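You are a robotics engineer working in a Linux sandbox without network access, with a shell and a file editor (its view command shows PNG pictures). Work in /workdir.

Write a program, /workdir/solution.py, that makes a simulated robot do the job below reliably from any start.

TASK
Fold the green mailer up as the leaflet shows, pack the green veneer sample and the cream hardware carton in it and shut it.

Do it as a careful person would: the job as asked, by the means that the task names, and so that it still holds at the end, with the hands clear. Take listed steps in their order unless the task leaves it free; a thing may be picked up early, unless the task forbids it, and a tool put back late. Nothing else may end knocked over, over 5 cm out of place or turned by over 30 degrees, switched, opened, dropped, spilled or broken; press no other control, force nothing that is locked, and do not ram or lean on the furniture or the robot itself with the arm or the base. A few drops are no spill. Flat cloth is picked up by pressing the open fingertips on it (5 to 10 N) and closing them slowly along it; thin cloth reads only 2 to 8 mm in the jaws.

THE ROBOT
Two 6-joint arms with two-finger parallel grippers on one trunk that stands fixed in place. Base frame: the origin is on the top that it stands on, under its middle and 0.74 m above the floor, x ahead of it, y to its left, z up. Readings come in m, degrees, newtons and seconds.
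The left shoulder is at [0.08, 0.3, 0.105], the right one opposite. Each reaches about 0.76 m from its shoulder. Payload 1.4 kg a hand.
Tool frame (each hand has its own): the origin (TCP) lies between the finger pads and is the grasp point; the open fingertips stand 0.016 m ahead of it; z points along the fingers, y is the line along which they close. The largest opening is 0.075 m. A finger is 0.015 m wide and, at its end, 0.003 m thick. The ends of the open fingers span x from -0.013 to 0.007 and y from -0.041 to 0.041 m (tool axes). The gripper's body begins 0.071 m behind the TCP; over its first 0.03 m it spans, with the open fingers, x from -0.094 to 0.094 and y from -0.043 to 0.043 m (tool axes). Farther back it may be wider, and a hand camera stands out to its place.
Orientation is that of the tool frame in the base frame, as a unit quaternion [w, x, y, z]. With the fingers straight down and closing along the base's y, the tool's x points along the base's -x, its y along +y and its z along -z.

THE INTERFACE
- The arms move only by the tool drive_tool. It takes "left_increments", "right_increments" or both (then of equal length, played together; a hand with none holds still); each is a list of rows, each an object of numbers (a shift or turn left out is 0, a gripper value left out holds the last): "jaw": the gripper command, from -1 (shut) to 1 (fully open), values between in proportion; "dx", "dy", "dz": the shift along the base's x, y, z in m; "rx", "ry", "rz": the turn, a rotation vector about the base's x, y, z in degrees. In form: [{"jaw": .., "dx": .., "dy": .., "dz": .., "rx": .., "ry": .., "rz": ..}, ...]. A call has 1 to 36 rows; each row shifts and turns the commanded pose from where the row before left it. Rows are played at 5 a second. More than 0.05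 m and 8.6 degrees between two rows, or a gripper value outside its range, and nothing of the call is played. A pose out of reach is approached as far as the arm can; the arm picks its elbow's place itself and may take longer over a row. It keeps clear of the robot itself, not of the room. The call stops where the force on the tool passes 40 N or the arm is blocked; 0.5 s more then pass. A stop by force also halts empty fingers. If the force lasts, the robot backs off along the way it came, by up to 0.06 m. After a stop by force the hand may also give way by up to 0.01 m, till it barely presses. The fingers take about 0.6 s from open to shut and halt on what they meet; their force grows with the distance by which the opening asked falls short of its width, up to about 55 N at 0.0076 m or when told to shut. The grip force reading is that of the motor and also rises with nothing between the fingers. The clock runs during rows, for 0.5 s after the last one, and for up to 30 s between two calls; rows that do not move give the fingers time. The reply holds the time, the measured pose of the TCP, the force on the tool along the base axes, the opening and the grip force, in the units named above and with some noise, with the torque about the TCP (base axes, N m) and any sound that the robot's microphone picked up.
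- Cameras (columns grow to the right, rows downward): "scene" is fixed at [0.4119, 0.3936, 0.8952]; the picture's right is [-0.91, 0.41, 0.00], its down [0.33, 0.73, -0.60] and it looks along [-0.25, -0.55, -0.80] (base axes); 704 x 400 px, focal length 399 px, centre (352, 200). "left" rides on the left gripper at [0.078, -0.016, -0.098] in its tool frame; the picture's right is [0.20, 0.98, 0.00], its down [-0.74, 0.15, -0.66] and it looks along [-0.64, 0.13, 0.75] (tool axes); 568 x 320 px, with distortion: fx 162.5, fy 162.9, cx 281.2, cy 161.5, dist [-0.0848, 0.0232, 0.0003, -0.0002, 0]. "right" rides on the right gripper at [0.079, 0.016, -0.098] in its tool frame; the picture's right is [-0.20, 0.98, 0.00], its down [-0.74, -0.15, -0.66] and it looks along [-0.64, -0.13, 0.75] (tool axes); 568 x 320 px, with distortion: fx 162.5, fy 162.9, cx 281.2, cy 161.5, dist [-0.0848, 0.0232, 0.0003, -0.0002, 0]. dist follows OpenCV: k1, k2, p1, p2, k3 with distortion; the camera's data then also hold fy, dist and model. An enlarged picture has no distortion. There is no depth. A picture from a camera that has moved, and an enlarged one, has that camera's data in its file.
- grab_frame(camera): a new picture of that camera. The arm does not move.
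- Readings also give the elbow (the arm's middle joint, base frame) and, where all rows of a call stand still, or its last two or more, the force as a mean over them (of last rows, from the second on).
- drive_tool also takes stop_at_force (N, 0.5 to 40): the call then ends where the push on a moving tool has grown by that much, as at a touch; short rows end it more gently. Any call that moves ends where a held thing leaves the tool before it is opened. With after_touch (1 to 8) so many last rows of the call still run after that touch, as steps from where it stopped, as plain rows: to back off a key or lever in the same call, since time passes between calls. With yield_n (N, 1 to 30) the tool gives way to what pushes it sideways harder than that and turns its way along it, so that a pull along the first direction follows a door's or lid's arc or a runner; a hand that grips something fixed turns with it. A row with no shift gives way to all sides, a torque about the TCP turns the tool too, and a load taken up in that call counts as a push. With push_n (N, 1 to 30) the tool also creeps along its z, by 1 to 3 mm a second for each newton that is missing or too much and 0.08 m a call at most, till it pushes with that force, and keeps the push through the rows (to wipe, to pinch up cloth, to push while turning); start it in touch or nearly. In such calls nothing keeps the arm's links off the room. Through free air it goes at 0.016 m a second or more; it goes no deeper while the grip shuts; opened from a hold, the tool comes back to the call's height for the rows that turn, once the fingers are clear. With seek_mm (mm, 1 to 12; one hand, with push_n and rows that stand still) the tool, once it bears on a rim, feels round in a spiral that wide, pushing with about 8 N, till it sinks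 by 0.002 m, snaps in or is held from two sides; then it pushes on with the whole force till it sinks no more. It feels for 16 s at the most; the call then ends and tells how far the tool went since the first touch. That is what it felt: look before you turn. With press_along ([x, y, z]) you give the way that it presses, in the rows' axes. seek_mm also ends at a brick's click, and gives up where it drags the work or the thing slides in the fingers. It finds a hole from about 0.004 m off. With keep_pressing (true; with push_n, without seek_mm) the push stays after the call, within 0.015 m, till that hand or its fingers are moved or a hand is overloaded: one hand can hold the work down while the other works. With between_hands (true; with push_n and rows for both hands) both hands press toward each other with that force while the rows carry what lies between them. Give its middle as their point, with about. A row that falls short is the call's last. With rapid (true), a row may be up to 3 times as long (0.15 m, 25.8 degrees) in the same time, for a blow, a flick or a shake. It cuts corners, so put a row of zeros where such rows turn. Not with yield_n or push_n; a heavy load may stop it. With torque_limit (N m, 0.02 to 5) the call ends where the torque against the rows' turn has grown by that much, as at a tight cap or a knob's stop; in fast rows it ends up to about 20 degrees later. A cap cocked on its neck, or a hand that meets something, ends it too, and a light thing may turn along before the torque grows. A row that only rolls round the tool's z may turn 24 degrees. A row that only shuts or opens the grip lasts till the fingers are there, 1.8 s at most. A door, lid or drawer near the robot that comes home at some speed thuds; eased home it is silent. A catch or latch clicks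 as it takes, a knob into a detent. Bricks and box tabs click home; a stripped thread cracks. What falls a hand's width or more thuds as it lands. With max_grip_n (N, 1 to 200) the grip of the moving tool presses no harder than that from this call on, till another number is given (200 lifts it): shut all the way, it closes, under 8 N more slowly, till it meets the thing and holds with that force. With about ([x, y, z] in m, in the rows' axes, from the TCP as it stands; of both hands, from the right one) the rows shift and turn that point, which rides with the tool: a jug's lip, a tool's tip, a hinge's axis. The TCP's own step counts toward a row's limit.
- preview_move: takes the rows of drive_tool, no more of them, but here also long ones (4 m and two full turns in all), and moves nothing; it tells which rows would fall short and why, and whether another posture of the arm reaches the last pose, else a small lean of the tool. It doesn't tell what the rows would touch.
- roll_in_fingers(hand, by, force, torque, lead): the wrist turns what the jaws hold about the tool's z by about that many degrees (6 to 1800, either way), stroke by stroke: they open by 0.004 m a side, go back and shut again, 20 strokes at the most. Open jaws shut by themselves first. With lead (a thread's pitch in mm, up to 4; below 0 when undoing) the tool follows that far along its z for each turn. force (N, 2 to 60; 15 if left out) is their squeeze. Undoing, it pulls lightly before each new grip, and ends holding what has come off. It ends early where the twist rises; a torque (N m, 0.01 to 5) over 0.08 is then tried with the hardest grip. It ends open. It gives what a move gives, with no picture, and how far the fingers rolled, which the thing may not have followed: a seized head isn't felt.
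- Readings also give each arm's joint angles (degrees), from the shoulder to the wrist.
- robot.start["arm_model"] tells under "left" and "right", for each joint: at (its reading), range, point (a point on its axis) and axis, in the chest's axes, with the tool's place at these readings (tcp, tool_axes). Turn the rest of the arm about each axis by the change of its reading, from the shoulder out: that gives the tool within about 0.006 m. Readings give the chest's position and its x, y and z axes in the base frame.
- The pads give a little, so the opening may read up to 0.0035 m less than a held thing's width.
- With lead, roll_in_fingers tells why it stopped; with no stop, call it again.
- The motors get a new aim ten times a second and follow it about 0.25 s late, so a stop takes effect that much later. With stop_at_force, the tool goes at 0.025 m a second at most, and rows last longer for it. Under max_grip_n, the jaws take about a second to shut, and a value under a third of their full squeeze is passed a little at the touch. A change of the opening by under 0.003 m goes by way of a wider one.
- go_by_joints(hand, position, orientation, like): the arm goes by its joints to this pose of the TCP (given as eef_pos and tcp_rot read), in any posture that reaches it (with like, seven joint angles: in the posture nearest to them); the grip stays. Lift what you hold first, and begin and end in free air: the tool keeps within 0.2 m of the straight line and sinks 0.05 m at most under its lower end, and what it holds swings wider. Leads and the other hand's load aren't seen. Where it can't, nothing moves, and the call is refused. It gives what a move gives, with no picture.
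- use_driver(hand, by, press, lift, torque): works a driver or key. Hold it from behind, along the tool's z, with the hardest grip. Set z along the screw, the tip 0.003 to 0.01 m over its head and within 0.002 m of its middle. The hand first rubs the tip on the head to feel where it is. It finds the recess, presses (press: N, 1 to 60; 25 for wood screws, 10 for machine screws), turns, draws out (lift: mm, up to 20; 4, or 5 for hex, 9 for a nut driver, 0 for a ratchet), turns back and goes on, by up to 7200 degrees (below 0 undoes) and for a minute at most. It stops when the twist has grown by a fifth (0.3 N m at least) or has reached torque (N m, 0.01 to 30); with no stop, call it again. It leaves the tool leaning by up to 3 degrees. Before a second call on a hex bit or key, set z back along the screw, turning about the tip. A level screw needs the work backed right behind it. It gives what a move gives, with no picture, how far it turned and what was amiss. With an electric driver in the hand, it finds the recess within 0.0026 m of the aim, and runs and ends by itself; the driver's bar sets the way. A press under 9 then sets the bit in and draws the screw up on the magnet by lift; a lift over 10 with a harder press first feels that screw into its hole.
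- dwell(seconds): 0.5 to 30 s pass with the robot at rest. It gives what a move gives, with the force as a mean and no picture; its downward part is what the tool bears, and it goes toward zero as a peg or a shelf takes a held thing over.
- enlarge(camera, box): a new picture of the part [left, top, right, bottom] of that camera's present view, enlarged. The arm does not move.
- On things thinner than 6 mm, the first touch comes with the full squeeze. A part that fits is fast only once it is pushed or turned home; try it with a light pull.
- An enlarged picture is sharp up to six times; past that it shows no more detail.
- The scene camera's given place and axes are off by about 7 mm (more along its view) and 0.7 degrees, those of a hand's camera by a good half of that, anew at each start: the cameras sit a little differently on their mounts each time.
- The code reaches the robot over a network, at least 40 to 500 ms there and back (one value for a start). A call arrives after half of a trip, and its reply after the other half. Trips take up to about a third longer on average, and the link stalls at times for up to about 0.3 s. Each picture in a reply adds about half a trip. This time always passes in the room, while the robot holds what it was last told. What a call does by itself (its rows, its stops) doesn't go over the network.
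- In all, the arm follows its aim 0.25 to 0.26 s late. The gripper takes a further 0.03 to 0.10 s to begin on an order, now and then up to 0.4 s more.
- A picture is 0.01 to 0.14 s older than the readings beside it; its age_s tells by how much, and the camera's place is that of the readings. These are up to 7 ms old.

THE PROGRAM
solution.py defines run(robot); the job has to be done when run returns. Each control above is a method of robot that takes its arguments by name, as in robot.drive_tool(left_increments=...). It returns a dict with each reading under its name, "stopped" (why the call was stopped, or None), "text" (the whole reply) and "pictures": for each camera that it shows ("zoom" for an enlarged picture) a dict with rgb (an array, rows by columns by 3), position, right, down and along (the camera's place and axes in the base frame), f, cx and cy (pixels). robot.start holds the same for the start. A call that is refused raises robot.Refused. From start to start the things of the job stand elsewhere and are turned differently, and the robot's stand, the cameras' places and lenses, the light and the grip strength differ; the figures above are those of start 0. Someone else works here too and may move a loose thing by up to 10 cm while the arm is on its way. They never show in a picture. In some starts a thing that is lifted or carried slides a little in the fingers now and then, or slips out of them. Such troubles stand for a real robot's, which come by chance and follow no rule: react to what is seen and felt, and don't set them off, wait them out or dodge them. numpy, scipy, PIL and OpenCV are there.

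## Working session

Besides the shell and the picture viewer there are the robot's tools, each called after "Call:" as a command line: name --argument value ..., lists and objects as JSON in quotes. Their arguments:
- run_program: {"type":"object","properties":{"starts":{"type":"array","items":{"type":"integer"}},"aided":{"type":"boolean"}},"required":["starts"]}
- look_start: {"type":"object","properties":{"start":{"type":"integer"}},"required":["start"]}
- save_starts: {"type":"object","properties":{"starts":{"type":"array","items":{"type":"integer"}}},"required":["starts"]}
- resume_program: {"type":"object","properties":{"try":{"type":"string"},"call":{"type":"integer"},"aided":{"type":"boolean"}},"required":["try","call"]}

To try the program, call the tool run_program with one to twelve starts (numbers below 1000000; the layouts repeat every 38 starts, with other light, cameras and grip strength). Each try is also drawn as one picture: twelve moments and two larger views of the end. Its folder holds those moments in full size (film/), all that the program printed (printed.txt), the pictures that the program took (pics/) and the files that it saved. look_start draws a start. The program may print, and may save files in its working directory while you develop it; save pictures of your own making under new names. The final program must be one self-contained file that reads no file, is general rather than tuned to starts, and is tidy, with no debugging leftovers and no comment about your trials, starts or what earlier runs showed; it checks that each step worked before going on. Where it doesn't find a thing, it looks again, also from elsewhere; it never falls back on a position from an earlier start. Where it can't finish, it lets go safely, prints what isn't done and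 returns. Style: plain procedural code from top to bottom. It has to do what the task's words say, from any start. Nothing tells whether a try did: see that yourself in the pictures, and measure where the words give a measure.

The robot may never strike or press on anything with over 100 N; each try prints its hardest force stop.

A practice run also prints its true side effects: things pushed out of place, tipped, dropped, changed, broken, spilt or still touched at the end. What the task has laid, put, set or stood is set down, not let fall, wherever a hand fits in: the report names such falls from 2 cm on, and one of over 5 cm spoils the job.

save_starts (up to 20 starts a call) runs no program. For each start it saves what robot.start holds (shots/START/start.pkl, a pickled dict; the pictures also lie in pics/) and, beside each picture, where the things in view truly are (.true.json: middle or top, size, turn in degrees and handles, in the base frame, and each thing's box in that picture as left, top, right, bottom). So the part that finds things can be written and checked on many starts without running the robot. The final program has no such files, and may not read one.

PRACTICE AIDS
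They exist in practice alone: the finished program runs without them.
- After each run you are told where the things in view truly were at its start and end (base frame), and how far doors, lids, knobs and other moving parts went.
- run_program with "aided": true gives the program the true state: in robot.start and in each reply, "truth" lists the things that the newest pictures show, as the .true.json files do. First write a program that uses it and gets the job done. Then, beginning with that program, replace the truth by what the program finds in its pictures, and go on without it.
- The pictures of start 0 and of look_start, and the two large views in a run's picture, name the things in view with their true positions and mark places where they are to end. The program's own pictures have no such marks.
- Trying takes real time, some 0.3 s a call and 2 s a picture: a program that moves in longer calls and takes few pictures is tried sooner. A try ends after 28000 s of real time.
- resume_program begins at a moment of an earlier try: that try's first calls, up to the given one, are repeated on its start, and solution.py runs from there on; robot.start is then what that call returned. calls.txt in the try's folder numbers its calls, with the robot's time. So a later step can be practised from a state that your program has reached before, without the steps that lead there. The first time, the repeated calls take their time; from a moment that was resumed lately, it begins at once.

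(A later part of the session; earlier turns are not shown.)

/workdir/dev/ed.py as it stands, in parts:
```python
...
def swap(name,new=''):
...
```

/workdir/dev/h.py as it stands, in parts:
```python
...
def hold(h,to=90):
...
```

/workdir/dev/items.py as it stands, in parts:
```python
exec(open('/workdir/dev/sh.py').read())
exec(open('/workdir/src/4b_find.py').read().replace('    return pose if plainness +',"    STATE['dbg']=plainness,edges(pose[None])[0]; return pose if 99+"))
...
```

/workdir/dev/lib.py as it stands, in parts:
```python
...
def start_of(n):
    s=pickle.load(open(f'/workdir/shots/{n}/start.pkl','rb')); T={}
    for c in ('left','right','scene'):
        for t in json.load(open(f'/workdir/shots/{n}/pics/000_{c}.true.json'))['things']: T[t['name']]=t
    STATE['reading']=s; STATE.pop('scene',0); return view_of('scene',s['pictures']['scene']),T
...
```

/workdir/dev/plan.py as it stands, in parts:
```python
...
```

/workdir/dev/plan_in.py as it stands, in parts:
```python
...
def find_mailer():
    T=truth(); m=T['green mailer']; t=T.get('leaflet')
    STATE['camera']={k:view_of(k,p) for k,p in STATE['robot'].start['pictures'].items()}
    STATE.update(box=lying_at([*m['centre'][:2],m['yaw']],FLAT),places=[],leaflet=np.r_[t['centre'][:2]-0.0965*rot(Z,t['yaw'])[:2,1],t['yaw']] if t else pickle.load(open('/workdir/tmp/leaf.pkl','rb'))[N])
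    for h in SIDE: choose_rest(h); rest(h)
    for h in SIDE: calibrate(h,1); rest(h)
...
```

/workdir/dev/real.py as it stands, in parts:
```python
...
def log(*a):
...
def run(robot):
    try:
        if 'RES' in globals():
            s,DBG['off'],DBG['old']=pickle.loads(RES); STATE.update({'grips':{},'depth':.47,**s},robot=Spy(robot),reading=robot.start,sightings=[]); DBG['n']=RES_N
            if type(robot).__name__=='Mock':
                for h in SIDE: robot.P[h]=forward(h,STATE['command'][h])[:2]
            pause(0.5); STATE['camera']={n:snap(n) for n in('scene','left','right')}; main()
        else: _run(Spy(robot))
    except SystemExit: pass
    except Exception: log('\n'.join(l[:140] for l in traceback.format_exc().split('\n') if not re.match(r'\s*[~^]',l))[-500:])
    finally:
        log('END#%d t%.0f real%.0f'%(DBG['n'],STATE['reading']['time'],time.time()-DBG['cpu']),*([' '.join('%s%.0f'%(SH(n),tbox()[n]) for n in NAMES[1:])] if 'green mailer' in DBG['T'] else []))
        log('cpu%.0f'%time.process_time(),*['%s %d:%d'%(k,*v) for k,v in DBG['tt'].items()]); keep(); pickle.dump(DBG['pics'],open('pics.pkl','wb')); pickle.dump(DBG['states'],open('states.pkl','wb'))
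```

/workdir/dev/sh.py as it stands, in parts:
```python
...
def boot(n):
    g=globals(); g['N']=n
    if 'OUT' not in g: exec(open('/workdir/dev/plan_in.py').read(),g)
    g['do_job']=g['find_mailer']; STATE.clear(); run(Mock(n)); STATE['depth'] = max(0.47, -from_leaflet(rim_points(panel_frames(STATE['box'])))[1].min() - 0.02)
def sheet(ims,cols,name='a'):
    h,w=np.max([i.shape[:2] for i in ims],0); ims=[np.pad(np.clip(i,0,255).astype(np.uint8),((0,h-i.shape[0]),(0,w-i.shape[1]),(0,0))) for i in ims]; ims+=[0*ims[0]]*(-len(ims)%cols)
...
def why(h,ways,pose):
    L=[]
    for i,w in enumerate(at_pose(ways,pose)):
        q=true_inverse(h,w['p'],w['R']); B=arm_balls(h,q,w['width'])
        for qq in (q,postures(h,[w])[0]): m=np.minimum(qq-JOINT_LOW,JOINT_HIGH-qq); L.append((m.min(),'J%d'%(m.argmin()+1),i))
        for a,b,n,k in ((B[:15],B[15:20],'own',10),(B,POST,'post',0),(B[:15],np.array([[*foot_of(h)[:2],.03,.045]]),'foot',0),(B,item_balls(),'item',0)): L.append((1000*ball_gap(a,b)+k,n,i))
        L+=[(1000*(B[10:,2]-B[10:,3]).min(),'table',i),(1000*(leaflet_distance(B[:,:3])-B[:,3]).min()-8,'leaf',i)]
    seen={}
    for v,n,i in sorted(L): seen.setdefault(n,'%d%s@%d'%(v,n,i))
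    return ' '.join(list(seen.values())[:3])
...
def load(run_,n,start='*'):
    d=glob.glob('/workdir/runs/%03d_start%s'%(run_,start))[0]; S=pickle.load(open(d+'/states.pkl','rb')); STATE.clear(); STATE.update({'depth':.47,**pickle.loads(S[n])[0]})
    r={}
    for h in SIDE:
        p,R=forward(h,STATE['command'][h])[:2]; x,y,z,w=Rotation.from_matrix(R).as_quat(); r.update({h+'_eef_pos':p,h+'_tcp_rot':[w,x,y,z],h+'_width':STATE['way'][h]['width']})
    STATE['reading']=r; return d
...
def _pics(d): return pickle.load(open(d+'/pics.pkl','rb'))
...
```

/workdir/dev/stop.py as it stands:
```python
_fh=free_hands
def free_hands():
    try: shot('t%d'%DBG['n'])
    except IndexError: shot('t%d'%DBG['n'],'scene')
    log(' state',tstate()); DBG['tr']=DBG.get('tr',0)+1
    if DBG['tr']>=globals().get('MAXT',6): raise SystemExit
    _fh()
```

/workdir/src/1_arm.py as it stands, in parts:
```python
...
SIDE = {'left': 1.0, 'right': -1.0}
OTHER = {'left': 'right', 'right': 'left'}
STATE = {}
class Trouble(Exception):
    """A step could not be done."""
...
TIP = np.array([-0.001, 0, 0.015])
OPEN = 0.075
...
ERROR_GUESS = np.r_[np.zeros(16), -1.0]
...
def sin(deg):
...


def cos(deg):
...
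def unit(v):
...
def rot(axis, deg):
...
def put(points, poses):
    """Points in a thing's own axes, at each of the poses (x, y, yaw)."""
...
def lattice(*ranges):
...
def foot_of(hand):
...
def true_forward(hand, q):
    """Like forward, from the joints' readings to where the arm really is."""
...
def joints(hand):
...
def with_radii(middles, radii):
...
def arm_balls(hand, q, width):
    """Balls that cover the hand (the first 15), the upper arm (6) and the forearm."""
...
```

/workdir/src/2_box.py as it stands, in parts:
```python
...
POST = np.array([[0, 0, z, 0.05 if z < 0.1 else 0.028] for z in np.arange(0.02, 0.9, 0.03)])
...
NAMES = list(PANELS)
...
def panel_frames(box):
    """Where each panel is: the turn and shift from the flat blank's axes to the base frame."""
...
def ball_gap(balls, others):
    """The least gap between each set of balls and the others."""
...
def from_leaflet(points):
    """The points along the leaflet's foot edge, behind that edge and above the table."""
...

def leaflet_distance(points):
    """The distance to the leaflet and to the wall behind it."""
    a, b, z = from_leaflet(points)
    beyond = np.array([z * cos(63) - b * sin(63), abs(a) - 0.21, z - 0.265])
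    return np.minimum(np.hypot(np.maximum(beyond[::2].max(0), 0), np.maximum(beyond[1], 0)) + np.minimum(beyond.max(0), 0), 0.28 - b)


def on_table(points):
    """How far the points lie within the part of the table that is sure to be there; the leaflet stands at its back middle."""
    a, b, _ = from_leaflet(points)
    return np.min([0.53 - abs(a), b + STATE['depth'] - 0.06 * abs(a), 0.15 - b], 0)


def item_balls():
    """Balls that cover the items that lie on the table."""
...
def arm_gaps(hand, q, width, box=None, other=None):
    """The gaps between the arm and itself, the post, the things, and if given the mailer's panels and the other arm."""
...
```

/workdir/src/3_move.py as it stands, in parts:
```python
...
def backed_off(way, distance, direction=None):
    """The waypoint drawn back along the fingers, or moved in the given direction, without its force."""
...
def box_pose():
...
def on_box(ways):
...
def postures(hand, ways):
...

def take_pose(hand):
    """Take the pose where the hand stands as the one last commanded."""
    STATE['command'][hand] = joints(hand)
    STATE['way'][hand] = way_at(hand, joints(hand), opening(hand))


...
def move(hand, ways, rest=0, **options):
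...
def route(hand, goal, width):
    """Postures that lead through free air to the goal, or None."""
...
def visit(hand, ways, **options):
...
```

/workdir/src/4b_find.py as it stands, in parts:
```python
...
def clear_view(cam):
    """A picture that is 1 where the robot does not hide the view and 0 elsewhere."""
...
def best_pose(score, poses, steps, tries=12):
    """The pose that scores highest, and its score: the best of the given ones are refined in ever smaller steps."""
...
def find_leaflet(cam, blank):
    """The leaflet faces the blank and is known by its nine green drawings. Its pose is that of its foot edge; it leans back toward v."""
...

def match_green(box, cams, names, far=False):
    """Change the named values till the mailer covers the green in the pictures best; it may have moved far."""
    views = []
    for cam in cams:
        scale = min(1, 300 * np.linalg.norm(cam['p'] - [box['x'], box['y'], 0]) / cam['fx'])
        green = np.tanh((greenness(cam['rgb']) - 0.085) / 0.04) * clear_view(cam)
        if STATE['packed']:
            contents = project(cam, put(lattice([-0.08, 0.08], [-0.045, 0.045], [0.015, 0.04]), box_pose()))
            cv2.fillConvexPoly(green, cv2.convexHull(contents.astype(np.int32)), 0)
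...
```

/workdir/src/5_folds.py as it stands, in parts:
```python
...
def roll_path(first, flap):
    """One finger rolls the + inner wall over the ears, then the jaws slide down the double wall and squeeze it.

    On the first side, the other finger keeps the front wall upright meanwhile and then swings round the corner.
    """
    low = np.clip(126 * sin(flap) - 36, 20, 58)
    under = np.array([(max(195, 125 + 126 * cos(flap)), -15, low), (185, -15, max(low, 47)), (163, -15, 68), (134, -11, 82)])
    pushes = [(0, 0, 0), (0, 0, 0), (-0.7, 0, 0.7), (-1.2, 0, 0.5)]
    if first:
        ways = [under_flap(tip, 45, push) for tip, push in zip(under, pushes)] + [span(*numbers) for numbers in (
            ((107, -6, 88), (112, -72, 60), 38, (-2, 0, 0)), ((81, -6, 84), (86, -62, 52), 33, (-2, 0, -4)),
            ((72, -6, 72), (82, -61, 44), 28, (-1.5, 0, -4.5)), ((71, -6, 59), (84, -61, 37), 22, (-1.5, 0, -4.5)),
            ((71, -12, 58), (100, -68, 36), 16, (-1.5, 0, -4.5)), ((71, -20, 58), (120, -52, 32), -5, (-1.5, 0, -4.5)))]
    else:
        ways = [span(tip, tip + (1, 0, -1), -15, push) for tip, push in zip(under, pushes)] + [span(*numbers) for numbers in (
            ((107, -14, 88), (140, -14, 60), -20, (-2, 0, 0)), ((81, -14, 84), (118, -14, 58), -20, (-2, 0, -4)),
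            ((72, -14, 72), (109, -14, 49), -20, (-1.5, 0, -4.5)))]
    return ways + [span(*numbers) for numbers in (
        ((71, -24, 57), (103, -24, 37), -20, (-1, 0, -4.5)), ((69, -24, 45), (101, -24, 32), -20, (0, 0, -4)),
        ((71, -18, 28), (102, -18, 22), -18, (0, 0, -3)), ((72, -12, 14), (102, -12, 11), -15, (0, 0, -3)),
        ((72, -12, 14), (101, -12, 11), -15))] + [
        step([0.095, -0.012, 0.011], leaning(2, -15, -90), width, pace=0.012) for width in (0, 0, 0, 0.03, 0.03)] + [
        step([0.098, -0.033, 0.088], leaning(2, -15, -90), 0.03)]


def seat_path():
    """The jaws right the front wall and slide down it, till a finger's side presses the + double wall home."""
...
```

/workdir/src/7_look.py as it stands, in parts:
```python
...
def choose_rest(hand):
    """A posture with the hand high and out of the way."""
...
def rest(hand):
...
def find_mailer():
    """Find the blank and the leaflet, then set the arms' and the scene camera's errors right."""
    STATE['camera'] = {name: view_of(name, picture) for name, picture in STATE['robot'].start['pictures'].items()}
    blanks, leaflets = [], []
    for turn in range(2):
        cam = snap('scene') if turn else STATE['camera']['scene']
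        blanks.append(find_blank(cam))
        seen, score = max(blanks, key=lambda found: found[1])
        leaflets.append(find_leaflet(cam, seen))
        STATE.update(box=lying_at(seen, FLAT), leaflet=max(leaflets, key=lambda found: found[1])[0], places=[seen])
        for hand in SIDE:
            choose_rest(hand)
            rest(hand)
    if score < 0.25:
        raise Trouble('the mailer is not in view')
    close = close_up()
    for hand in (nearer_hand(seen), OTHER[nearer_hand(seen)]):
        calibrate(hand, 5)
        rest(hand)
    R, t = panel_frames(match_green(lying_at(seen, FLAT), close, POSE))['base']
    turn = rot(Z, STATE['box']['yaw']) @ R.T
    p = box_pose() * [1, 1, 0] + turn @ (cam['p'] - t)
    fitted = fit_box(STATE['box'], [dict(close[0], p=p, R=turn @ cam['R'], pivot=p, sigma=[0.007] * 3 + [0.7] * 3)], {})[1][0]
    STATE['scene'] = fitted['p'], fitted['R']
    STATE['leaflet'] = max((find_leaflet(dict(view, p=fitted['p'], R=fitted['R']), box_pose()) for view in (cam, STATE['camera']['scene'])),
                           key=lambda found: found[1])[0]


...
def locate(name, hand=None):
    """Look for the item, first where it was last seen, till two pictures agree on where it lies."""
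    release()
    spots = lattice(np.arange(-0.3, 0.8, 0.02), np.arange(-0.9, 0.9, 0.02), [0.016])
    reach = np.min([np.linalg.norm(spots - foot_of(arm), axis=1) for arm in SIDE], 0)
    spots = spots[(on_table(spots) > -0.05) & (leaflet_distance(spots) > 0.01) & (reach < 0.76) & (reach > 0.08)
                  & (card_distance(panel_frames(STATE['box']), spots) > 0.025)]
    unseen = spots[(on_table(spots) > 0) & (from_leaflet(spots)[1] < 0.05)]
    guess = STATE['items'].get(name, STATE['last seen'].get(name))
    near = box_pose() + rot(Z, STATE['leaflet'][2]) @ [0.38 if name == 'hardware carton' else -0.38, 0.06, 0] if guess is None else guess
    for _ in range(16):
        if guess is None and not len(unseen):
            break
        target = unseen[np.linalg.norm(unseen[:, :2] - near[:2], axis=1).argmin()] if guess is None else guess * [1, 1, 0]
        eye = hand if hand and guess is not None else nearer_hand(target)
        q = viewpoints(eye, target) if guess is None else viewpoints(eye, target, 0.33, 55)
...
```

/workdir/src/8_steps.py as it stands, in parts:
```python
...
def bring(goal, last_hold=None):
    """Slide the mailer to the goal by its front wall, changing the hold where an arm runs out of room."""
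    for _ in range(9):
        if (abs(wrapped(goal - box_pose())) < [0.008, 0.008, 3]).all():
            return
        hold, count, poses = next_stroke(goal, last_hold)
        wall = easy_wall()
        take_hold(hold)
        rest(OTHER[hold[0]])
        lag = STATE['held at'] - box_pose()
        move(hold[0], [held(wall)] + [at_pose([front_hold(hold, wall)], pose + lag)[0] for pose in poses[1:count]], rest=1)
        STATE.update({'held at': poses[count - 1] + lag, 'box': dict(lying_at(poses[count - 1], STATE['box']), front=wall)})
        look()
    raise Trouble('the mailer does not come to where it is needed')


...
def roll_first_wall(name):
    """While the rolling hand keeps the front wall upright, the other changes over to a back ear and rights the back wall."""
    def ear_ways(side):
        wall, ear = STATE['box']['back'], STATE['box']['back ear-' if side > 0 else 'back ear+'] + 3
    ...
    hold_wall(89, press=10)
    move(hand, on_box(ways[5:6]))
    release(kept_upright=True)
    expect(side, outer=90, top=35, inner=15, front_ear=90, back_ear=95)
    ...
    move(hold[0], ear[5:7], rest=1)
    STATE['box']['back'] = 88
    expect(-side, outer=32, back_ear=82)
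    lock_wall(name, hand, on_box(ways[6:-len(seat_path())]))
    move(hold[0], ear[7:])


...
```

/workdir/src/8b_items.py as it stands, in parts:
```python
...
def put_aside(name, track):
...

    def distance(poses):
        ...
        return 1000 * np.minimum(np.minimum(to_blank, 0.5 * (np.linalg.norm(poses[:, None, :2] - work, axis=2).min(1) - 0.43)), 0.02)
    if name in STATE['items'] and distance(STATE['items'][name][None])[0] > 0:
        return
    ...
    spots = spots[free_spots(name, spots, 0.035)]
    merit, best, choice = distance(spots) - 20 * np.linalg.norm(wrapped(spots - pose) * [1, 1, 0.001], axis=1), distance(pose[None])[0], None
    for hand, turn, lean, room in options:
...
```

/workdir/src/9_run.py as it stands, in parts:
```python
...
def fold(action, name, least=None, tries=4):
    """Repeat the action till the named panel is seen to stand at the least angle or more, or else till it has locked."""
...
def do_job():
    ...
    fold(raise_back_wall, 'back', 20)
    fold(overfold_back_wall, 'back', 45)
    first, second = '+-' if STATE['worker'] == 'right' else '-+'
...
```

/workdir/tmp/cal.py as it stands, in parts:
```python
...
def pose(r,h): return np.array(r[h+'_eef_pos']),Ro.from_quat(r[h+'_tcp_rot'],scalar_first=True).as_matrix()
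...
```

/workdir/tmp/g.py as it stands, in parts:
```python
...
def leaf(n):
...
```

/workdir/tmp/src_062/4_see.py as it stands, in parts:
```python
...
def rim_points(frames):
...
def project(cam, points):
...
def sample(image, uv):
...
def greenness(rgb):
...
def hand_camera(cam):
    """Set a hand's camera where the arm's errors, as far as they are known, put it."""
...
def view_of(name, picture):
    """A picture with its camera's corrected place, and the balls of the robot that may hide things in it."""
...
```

View /workdir/tmp/a.png

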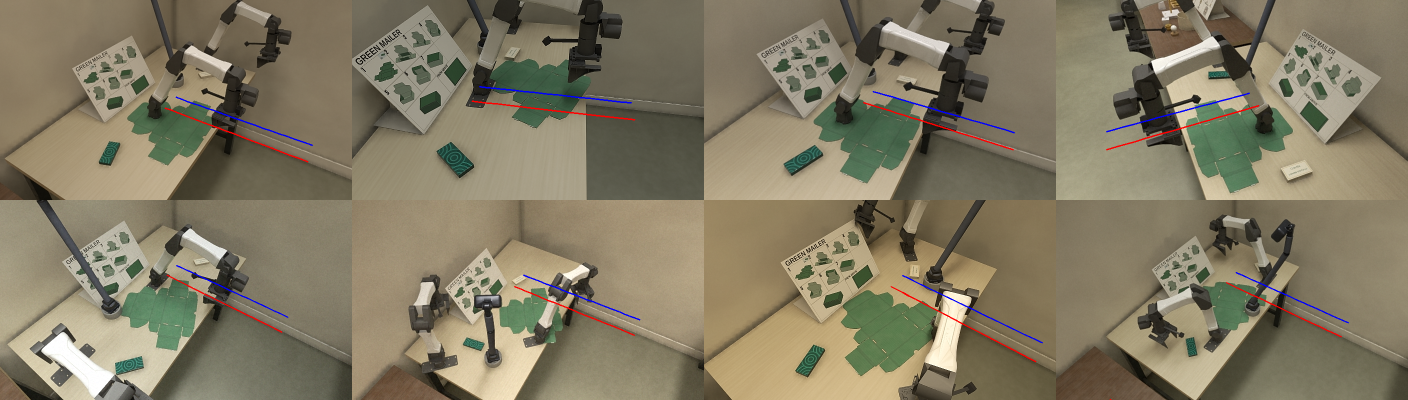

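```bash
cd /workdir && ./ed <<'E'
sub('4b',"def match_green(",'''def find_table(cams):
    """The pose of the table's front edge, straight ahead of the leaflet: the line where the top's even colour ends."""
    edge = lattice(np.linspace(-0.5, 0.5, 80), [0], [0])
    views = [(cam, np.log(cam['rgb'] + 15), clear_view(cam) * (greenness(cam['rgb']) < 0.1)) for cam in cams]

    def score(poses):
        total = 0
        for cam, image, clear in views:
            outside, inside, deeper = (project(cam, put(edge + offset * Y, poses)) for offset in (-0.007, 0.007, 0.05))
            across, within = (np.minimum(np.linalg.norm(sample(image, uv) - sample(image, inside), axis=2), 0.25) for uv in (outside, deeper))
            total += ((across - 0.7 * within) * sample(clear, inside) * sample(clear, deeper)).mean(1)
        return total
    turned = STATE['leaflet'] + lattice([0], [0], np.arange(-16, 16, 0.5))
    poses = put(lattice([0], np.arange(-0.66, -0.38, 0.004), [0]), turned) + turned[:, None] * Z
    return best_pose(score, poses.reshape(-1, 3), (0.002, 0.002, 0.5))[0]


def match_green(''')
swap('from_leaflet','''def seen_from(name, points):
    """The points along the leaflet's or the table's front edge, behind that edge and above the table."""
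    x, y, yaw = STATE[name]
    return np.moveaxis((points - [x, y, 0]) @ rot(Z, yaw), -1, 0)
''')
swap('leaflet_distance','''def leaflet_distance(points):
    """The distance to the leaflet, to the wall behind it and to what stands beside the table."""
    (a, b, z), (aside, behind, _) = seen_from('leaflet', points), seen_from('table', points)
    beyond = np.array([z * cos(63) - b * sin(63), abs(a) - 0.21, z - 0.265])
    leaflet = np.hypot(np.maximum(beyond[::2].max(0), 0), np.maximum(beyond[1], 0)) + np.minimum(beyond.max(0), 0)
    return np.min([leaflet, 0.79 - behind, 0.77 - abs(aside)], 0)
''')
swap('on_table','''def on_table(points):
    """How far the points lie within the table's top."""
    aside, behind, _ = seen_from('table', points)
    return np.min([0.54 - abs(aside), behind, 0.68 - behind], 0)
''')
sub('9',"""    STATE['depth'] = max(0.47, -from_leaflet(rim_points(panel_frames(STATE['box'])))[1].min() - 0.02)
""","")
sub('7',"from_leaflet(spots)[1]","seen_from('leaflet', spots)[1]","""places=[seen])
""","""places=[seen])
        STATE['table'] = find_table([cam, STATE['camera']['scene']])
""","""    STATE['leaflet'] = max((find_leaflet(dict(view, p=fitted['p'], R=fitted['R']), box_pose()) for view in (cam, STATE['camera']['scene'])),
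                           key=lambda found: found[1])[0]
""","""    cams = [dict(view, p=fitted['p'], R=fitted['R']) for view in (cam, STATE['camera']['scene'])]
    STATE['leaflet'] = max((find_leaflet(view, box_pose()) for view in cams), key=lambda found: found[1])[0]
    STATE['table'] = find_table(cams)
""")
sub('dev/sh.py',"; STATE['depth'] = max(0.47, -from_leaflet(rim_points(panel_frames(STATE['box'])))[1].min() - 0.02)","","STATE.update({'depth':.47,**pickle.loads(S[n])[0]})","STATE.update({'table':pickle.load(open('/workdir/tmp/table.pkl','rb'))[int(d.split('start')[1])%38],**pickle.loads(S[n])[0]})")
sub('dev/plan_in.py',"    for h in SIDE: choose_rest(h); rest(h)","    STATE['table']=pickle.load(open('/workdir/tmp/table.pkl','rb'))[N]\n    for h in SIDE: choose_rest(h); rest(h)")
E
cat > tmp/a.py <<'E'
exec(open('dev/sh.py').read())
Lf=pickle.load(open('tmp/leaf.pkl','rb')); Tb={}; ims=[]; t0=time.time()
for n in range(38):
    s=pickle.load(open(f'shots/{n}/start.pkl','rb')); STATE.clear(); STATE.update(reading=s,error=dict.fromkeys(SIDE,ERROR_GUESS),leaflet=Lf[n]); cam=view_of('scene',s['pictures']['scene'])
    T=Tb[n]=find_table([cam]); print('%d:%.0f,%.0f,%.0f d%.0f'%(n,*T*[100,100,1],100*np.hypot(*(T-Lf[n])[:2])),end=' ')
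    im=s['pictures']['scene']['rgb'].copy()
    for p in project(cam,put(np.linspace([-.54,0,0],[.54,0,0],9),T)): cv2.circle(im,tuple(int(v) for v in np.clip(p,-999,9999)),4,(255,0,0),-1)
    ims.append(cv2.resize(im,None,fx=.3,fy=.3,interpolation=cv2.INTER_AREA))
sheet(ims,7); pickle.dump(Tb,open('tmp/table.pkl','wb')); print(time.time()-t0)
E
python3 tmp/a.py
```

```text
0:37,-10,90 d49 1:37,-22,90 d50 2:48,16,90 d57 3:7,-38,-47 d48 4:36,-21,89 d47 5:37,-28,90 d50 6:13,-30,-62 d39 7:9,-44,-45 d48 8:37,-27,88 d51 9:43,-20,92 d51 10:36,-15,91 d48 11:17,-40,-62 d40 12:7,-37,-44 d46 13:35,-18,92 d47 14:-6,2,-90 d51 15:8,-41,-46 d48 16:54,-18,87 d66 17:49,28,90 d52 18:36,-14,90 d49 19:37,16,83 d53 20:37,-15,90 d49 21:42,26,91 d50 22:34,-18,93 d45 23:37,-24,79 d46 24:37,-10,90 d51 25:8,36,-138 d47 26:41,-9,90 d49 27:12,-43,-44 d49 28:36,-21,91 d49 29:38,8,90 d47 30:36,32,90 d45 31:37,24,90 d50 32:37,-12,90 d47 33:47,-36,90 d53 34:37,-13,89 d55 35:45,7,82 d57 36:47,-20,90 d54 37:10,-41,-56 d51 5.411851644515991
```

View /workdir/tmp/a.png

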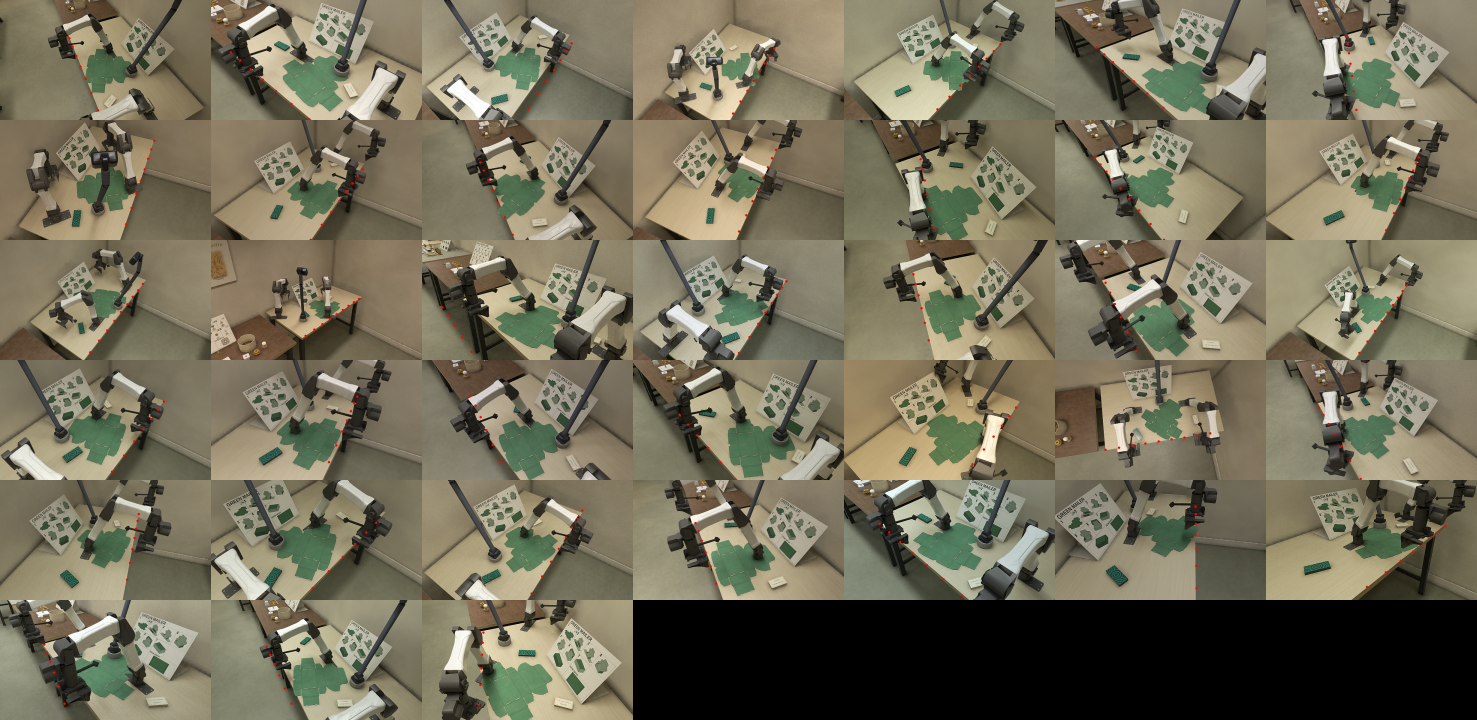

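```bash
cd /workdir && ./ed <<'E'
sub('7',"STATE['table'] = find_table(cams)","STATE['table'] = find_table(cams + [hand_camera(view) for view, *_ in STATE['sightings']])")
E
cat > tmp/a.py <<'E'
exec(open('dev/sh.py').read())
for st in (0,2,4,8,23,31):
    d=load(64,30,st); P=[p for p in _pics(d) if p[0]<29 and p[5][-2]!='close_up']; cams=[]
    for p in P: STATE['reading']=p[3]; cams.append(view_of(p[1],p[2]))
    print(st,[len(cams)],*[(find_table(c)*[100,100,1]).round(1) for c in (cams,cams[:1],cams[1:6],cams[6:])])
Tb=pickle.load(open('tmp/table.pkl','rb')); Lf=pickle.load(open('tmp/leaf.pkl','rb'))
for n in (6,11,16,19,23,35,36,37): y=round(Lf[n][2]/45)*45; Tb[n]=np.r_[Lf[n][:2]-.48*rot(Z,y)[:2,1],y]; print(n,Tb[n],end='')
pickle.dump(Tb,open('tmp/table.pkl','wb'))
E
python3 tmp/a.py | sed 's/  */ /g'
```

```text
0 [11] [ 37.3 -10.3 90.5] [ 37.8 -10.3 90.3] [ 37.3 -10.2 90.6] [ 37.7 -10.8 89.9]
2 [11] [41.9 18.7 90.2] [41.7 20.1 90.8] [42. 17.2 89.6] [42. 20.3 90.4]
4 [11] [ 36.7 -22.1 89.5] [ 36.8 -20.2 89.6] [ 36.8 -20.2 90.1] [ 36.8 -22.9 89. ]
8 [11] [ 38. -29.6 89.1] [ 38.1 -28. 90.4] [ 38.4 -29.8 89.2] [ 38.2 -30.4 88.8]
23 [11] [ 37.3 -20. 90.2] [ 37.7 -19.7 90.2] [ 37.2 -18.4 90.6] [ 37.2 -20.1 89.9]
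31 [11] [37. 27.2 90.6] [37.6 25.4 90. ] [36.8 26.2 90. ] [37. 27.2 90.7]
6 [ 0.132 -0.46 -45. ]11 [ 0.176 -0.547 -45. ]16 [ 0.367 -0.136 90. ]19 [ 0.328 0.232 90. ]23 [ 0.4 -0.158 90. ]35 [ 0.364 0.157 90. ]36 [ 0.416 -0.204 90. ]37 [ 0.184 -0.47 -45. ]
```

```bash
cd /workdir && cat > tmp/a.py <<'E'
exec(open('dev/sh.py').read())
Tb=pickle.load(open('tmp/table.pkl','rb')); Tb[2][0]=.42; Tb[23][0]=Tb[19][0]=Tb[35][0]=.37; Tb[6][:2]=.14,-.45; Tb[11][:2]=.21,-.52; Tb[37][:2]=.17,-.48; pickle.dump(Tb,open('tmp/table.pkl','wb'))
GN=['own','foot','ahead','post','tab','leaf']+NAMES+['table','other']
load(64,95,4); h='right'; o=arm_balls(OTHER[h],joints(OTHER[h]),OPEN); print(STATE['command'],STATE['rest'][h])
for q in np.linspace(STATE['command'][h],STATE['rest'][h],5):
    g=1000*arm_gaps(h,q,OPEN,STATE['box'],o); print([(GN[i],int(g[i])) for i in np.argsort(g)[:2]],end='')
load(64,41,8); q=STATE['command'][h]; o=arm_balls('left',joints('left'),OPEN); g=1000*arm_gaps(h,q,OPEN,STATE['box'],o); print(q,[(GN[i],int(g[i])) for i in np.argsort(g)[:4]]); print(arm_balls(h,q,OPEN)[[3,7,14]])
E
python3 tmp/a.py | sed 's/  */ /g; s/array//g'
```

```text
{'left': ([ 80.642, 32.685, 73.758, 62.806, 129.263, 105.421]), 'right': ([-52.571, 6.528, 125.012, 78.321, 52.722, 25.061])} [-40 -30 105 75 90 0]
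[('other', 20), ('table', 26)][('other', 19), ('table', 26)][('other', 19), ('table', 26)][('other', 18), ('table', 26)][('other', 17), ('table', 26)][80.812 42.464 66.313 59.637 95.372 27.034] [('table', 5), ('other', 13), ('post', 36), ('tab', 40)]
[[0.142 0.227 0.099 0.027]
 [0.203 0.174 0.099 0.027]
 [0.055 0.09 0.113 0.024]]
```

```bash
cd /workdir && ./ed <<'E'
sub('2',"""    foot = with_radii(foot_of(hand) + lattice([0], [-0.065, 0, 0.065], [-0.09]), [0.05, 0.06, 0.05])
""","","ball_gap(balls[..., :15, :], foot), ahead","ball_gap(balls[..., :15, :], FEET), ahead","np.vstack([POST, item_balls()])","np.vstack([POST, item_balls(), [*foot_of(OTHER[hand]), 0.1]])",
"""for z in np.arange(0.02, 0.9, 0.03)])
""","""for z in np.arange(0.02, 0.9, 0.03)])
FEET = np.vstack([with_radii(foot_of(hand) + lattice([0], [-0.065, 0, 0.065], [-0.09]), [0.05, 0.06, 0.05]) for hand in SIDE])
""")
sub('3',"def route(hand, goal, width):","def route(hand, goal, width, gap=0.02):","- 0.002, 0.02)","- 0.002, gap)","np.minimum(0.02, np.minimum(first","np.minimum(gap, np.minimum(first",
"""    corners = route(hand, postures(hand, [way])[0], way['width'])
""","""    goal = postures(hand, [way])[0]
    corners = route(hand, goal, way['width']) or route(hand, goal, way['width'], 0.007)
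""")
sub('6',"on_table(put(np.array([[0, 0.06, 0], [0, -0.04, 0]]), poses)).min(-1) + 0.005]","0.22 * (on_table(put(np.array([[0, 0.06, 0], [0, -0.02, 0]]), poses)).min(-1) - 0.012)]",
"and its bottom from the table's edge.","and, with more care, its weight from the table's edge.")
sub('8',"+ 3 * unit(last","+ 4.5 * unit(last",
"""    move(hold[0], [backed_off(STATE['way'][hold[0]], 0.02, Z)] * 2 + press[:1] * 3 + press)
""","""    visit(hold[0], press)
""")
sub('5',"u, v, heading, force = (0.06, -0.035, 110, 16) if far_forward else (0.03, 0.005, hold[2] - 10, 12)","u, v, heading, lean, force = (0.06, -0.023, 110, 60, 16) if far_forward else (0.03, 0.005, hold[2] - 10, 68, 12)","'front', front=68)['R']","'front', front=lean)['R']",
"(0.76 * top, 14, 1.5), (top, 8, 1.5), (top, 8, 1.5)","(0.76 * top, 14, 2.5), (top, 8, 3.5), (top, 8, 3.5)")
E
cat dev/slow.py; V=2 python3 dev/plan.py 0 2 2>&1 | grep -v '^The mailer' | cut -c1-700
```

```text
_mh=move_hands
def move_hands(paths,rest=0,**k):
    if not any(f.name in SLOW for f in traceback.extract_stack()): return _mh(paths,rest,**k)
    n=len(list(paths.values())[0])
    for i in range(n):
        if SHOTS: shot('s%03d'%DBG['n'])
        _mh({h:w[i:i+1] for h,w in paths.items()},rest*(i==n-1),**k)
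2 OK sim681 calls233 cpu33 looks40 plac:r13(32,12,-102)125 v:l(27,-17)>(-3,45)l-14 drag3(0,-4) plac:r13(32,12,-102)125 plac:r13(32,12,-102)125 back:l13(32,12,-96)125 ear:r13(32,12,-96)125 ear:r13(32,12,-96)125 ear:l13(32,12,-84)125 ear:l13(32,12,-84)125 flap:l13(32,9,-78)125 flap:r13(32,5,-78)125 firs:r10(32,5,-78)125 seco:l13(30,-10,-78)125 in:l13(27,-10,-72)125 v:l(-3,45)>(27,-10)l14 in:l13(27,-10,-72)125 h:l(19,61)>(27,-10)l14 wing:r13(32,-7,-126)125 wing:l13(32,-6,-78)125 lid:l13(30,-6,-102)125
0 OK sim747 calls257 cpu35 looks44 plac:l13(27,-13,-66)100 v:r(4,-49)>(3,-54)l0 h:l(27,15)>(-9,36)l-14 drag3(0,2) plac:l13(27,-10,-60)100 plac:l13(27,-10,-60)100 back:r13(26,-10,-84)125 ear:l13(26,-9,-78)125 ear:l12(26,-9,-78)125 ear:r13(26,-9,-96)125 ear:r13(26,-9,-96)125 flap:r13(26,-3,-90)125 flap:l13(26,2,-90)125 firs:l10(26,2,-96)125 seco:r13(26,8,-96)125 in:r13(26,8,-108)125 v:r(3,-54)>(25,7)l14 in:l13(26,8,-60)125 h:l(-9,36)>(25,8)l0 wing:l13(26,2,-66)125 wing:r13(24,5,-96)125 lid:l13(24,5,-96)125
```

```bash
cd /workdir && ./ed <<'E'
sub('5',"((107, -6, 88), (112, -72, 60), 38, (-2, 0, 0)), ((81","((107, -6, 94), (112, -72, 60), 38, (-2, 0, 0)), ((86, -6, 92), (90, -65, 55), 35, (-3, 0, -1)),\n            ((81",
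"((107, -14, 88), (140, -14, 60), -20, (-2, 0, 0)), ((81","((107, -14, 94), (140, -14, 66), -20, (-2, 0, 0)), ((86, -14, 92), (122, -14, 65), -20, (-3, 0, -1)),\n            ((81")
sub('3',"def take_pose(",'''def lag(hand):
    """How far the fingertips have stayed behind their waypoint."""
    p, R = true_forward(hand, joints(hand))[:2]
    return np.linalg.norm(p - STATE['way'][hand]['p'] + (R - STATE['way'][hand]['R']) @ TIP)


def take_pose(''')
sub('8',"""    move(hand, on_box(ways[5:6]))
""","""    move(hand, on_box(ways[5:7]))
    if lag(hand) > 0.015:
        raise Trouble('the side flap does not bend')
""","""    STATE['box']['back'] = 88
""","""    if lag(hold[0]) > 0.014:
        raise Trouble('the back wall does not come upright')
    STATE['box']['back'] = 88
""","on_box(ways[6:-len(seat_path())])","on_box(ways[7:-len(seat_path())])","        lag = STATE['held at']","        offset = STATE['held at']","pose + lag)","pose + offset)","poses[count - 1] + lag,","poses[count - 1] + offset,")
sub('8b',"distance(pose[None])[0], None","distance(pose[None])[0] + 15, None","distance(STATE['items'][name][None])[0] > 0:","distance(STATE['items'][name][None])[0] > -10:")
sub('9',"fold(overfold_back_wall, 'back', 45)","fold(overfold_back_wall, 'back', 51)")
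sub('dev/real.py',"{'grips':{},'depth':.47,**s}","s")
E
echo "SLOW=['raise_back_wall','overfold_back_wall']; SHOTS=0" > tmp/s.py; ./rs 64 114 "fold(raise_back_wall" 2 "STATE['table']=np.array([.419,.187,90.2])"; ./mk dev/real.py dev/res.py dev/stop.py dev/slow.py tmp/s.py
```

```text
(no output)
```

Call:
resume_program --try "064_start2" --call 114 --aided true

```text
start 2: the program ran to its end; ended at 781 s after 231 calls; force stops 1, the hardest at 40 N; side effects: none; picture: runs/065_start2/film.png
truly, at the start (base frame, m): green mailer middle [0.264, 0.195, 0.002], turned 115.0 degrees; green veneer sample middle [0.274, -0.167, 0.008], turned -130.0 degrees; green mailer inside top [0.261, 0.193, 0.003], turned 115.0 degrees; cream hardware carton middle [0.192, 0.609, 0.009], turned -129.0 degrees; green mailer front wall middle [0.343, 0.231, 0.002], turned to 0.0 degrees (shut 90.0, open 0.0); green mailer right front ear middle [0.291, 0.34, 0.002], turned to -0.0 degrees (shut 90.0, open 0.0); green mailer left front ear middle [0.393, 0.122, 0.002], turned to -0.0 degrees (shut 90.0, open 0.0); green mailer right outer wall middle [0.21, 0.312, 0.002], turned to -0.0 degrees (shut 90.0, open 0.0); green mailer right wall top middle [0.196, 0.342, 0.002], turned to 0.0 degrees (shut 90.0, open 0.0); green mailer right inner wall middle [0.181, 0.372, 0.002], turned to 0.0 degrees (shut 90.0, open 0.0); green mailer left outer wall middle [0.319, 0.078, 0.002], turned to -0.0 degrees (shut 90.0, open 0.0); green mailer back wall middle [0.185, 0.158, 0.002], turned to -0.0 degrees (shut 90.0, open 0.0); green mailer left wall top middle [0.333, 0.047, 0.002], turned to 0.0 degrees (shut 90.0, open 0.0); green mailer right back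 ear middle [0.136, 0.267, 0.002], turned to 0.0 degrees (shut 90.0, open 0.0); green mailer left inner wall middle [0.347, 0.017, 0.002], turned to 0.0 degrees (shut 90.0, open 0.0); green mailer left back ear middle [0.237, 0.05, 0.002], turned to 0.0 degrees (shut 90.0, open 0.0)
truly, at the end (base frame, m): green mailer middle [0.319, 0.044, 0.002], turned -71.0 degrees; green mailer inside top [0.323, 0.045, 0.003], turned -71.0 degrees; cream hardware carton middle [0.192, 0.609, 0.009], turned -129.0 degrees; green mailer right front ear middle [0.306, -0.075, 0.037], turned to 58.3 degrees (shut 90.0, open 0.0); green mailer right inner wall middle [0.366, -0.092, 0.055], turned to 57.0 degrees (shut 90.0, open 0.0); green mailer left inner wall middle [0.258, 0.223, 0.037], turned to 0.9 degrees (shut 90.0, open 0.0); green mailer right wall top middle [0.37, -0.105, 0.026], turned to 41.6 degrees (shut 90.0, open 0.0); green mailer right outer wall middle [0.36, -0.076, 0.012], turned to 20.9 degrees (shut 90.0, open 0.0); green mailer left wall top middle [0.268, 0.194, 0.024], turned to 0.8 degrees (shut 90.0, open 0.0); green mailer left lid wing middle [0.407, 0.189, 0.092], turned to 0.1 degrees (shut 90.0, open 0.0); green mailer left back ear middle [0.339, 0.165, 0.038], turned to 58.0 degrees (shut 90.0, open 0.0); green mailer front wall middle [0.253, 0.021, 0.028], turned to 62.8 degrees (shut 90.0, open 0.0); green mailer right back ear middle [0.41, -0.041, 0.037], turned to 54.6 degrees (shut 90.0, open 0.0); green mailer left outer wall middle [0.278, 0.164, 0.012], turned to 20.6 degrees (shut 90.0, open 0.0); green mailer left front ear middle [0.236, 0.13, 0.037], turned to 58.8 degrees (shut 90.0, open 0.0); green mailer right lid wing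 middle [0.471, -0.018, 0.098], turned to 22.5 degrees (shut 90.0, open 0.0)
truly, parts that move: green mailer front wall turns from 90 (shut) to 0 (open) degrees: 0 at the start, 0 to 91.2 on the way, 62.8 at the end; green mailer right front ear turns from 90 (shut) to 0 (open) degrees: -0 at the start, -0.1 to 90 on the way, 58.3 at the end; green mailer left front ear turns from 90 (shut) to 0 (open) degrees: -0 at the start, -0.1 to 79.6 on the way, 58.8 at the end; green mailer right outer wall turns from 90 (shut) to 0 (open) degrees: -0 at the start, -0 to 90.4 on the way, 20.9 at the end; green mailer right wall top turns from 90 (shut) to 0 (open) degrees: 0 at the start, -0.1 to 74.1 on the way, 41.6 at the end; green mailer right inner wall turns from 90 (shut) to 0 (open) degrees: 0 at the start, -0.1 to 109.7 on the way, 57 at the end; green mailer left outer wall turns from 90 (shut) to 0 (open) degrees: -0 at the start, -0 to 48.7 on the way, 20.6 at the end; green mailer back wall turns from 90 (shut) to 0 (open) degrees: -0 at the start, -0.2 to 118.4 on the way, 51 at the end
Roll first wall (outer+): a move was cut short.
Roll first wall (outer+): the side flap does not bend.
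Roll first wall (outer+): the side flap does not bend.
Roll first wall (outer+): the side flap does not bend.
```

```bash
cd /workdir && ./lt 65 2 | head -100 && wc -l src/*
```

```text
  186 src/1_arm.py
  129 src/2_box.py
  205 src/3_move.py
  230 src/4_see.py
  145 src/4b_find.py
  225 src/5_folds.py
  129 src/6_plan.py
  196 src/7_look.py
  274 src/8_steps.py
  132 src/8b_items.py
  101 src/9_run.py
 1952 totalTraceback (most recent call last):
  File "/workdir/./lt", line 13, in <module>
    if l[0]=='>': w=l.split(); o.append(w[0][1:]+''.join(p[:2] for p in w[1].split('_'))+(w[2][0]+w[-1][-1] if w[2:] else ''))
       ~^^^
IndexError: string index out of range
```

```bash
cd /workdir && cat lt; ls -d runs/* 2>/dev/null | tail -3; ls
```

```text
#!/usr/bin/env python3
"""./lt RUN START [from-to ...]: compact log; without ranges the steps and the lines round the first trouble"""
import sys,glob,re
L=[re.sub(r'\.([] ])',r'\1',re.sub(' +',' ',l.strip()).replace('[ ','[').replace(' ]',']')) for l in open(glob.glob('/workdir/runs/%03d_start%s'%(int(sys.argv[1]),sys.argv[2]))[0]+'/log.txt')]
N=[];n=0
for l in L:
    m=re.search(r'(?:#|^\.|^! )(\d+)',l); n=int(m[1]) if m else n; N.append(n)
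if sys.argv[3:]:
    for r in sys.argv[3:]: a,b=map(int,r.split('-')); print('; '.join(l for l,n in zip(L,N) if a<=n<=b))
else:
    o=[]
    for l in L:
        if l[0]=='>': w=l.split(); o.append(w[0][1:]+''.join(p[:2] for p in w[1].split('_'))+(w[2][0]+w[-1][-1] if w[2:] else ''))
        elif l.startswith('TROUBLE'): o.append(' '.join(l.split()[:-1])[6:50].upper())
        elif l[0]=='!' and 'held thing' not in l: o.append(l[:60])
        elif l[:2]=='l#' and float(l.split()[2])<.7: o.append(' '.join(l.split()[:3]))
        elif l[:3] in('END','dra','Tra'): o.append(l[:22])
    print(sys.argv[2]+':',' '.join(o))
runs/064_start4
runs/064_start8
runs/065_start2
dev
ed
lg
lt
mk
mo
pics
rs
runs
shots
solution.py
src
start0
tmp
```

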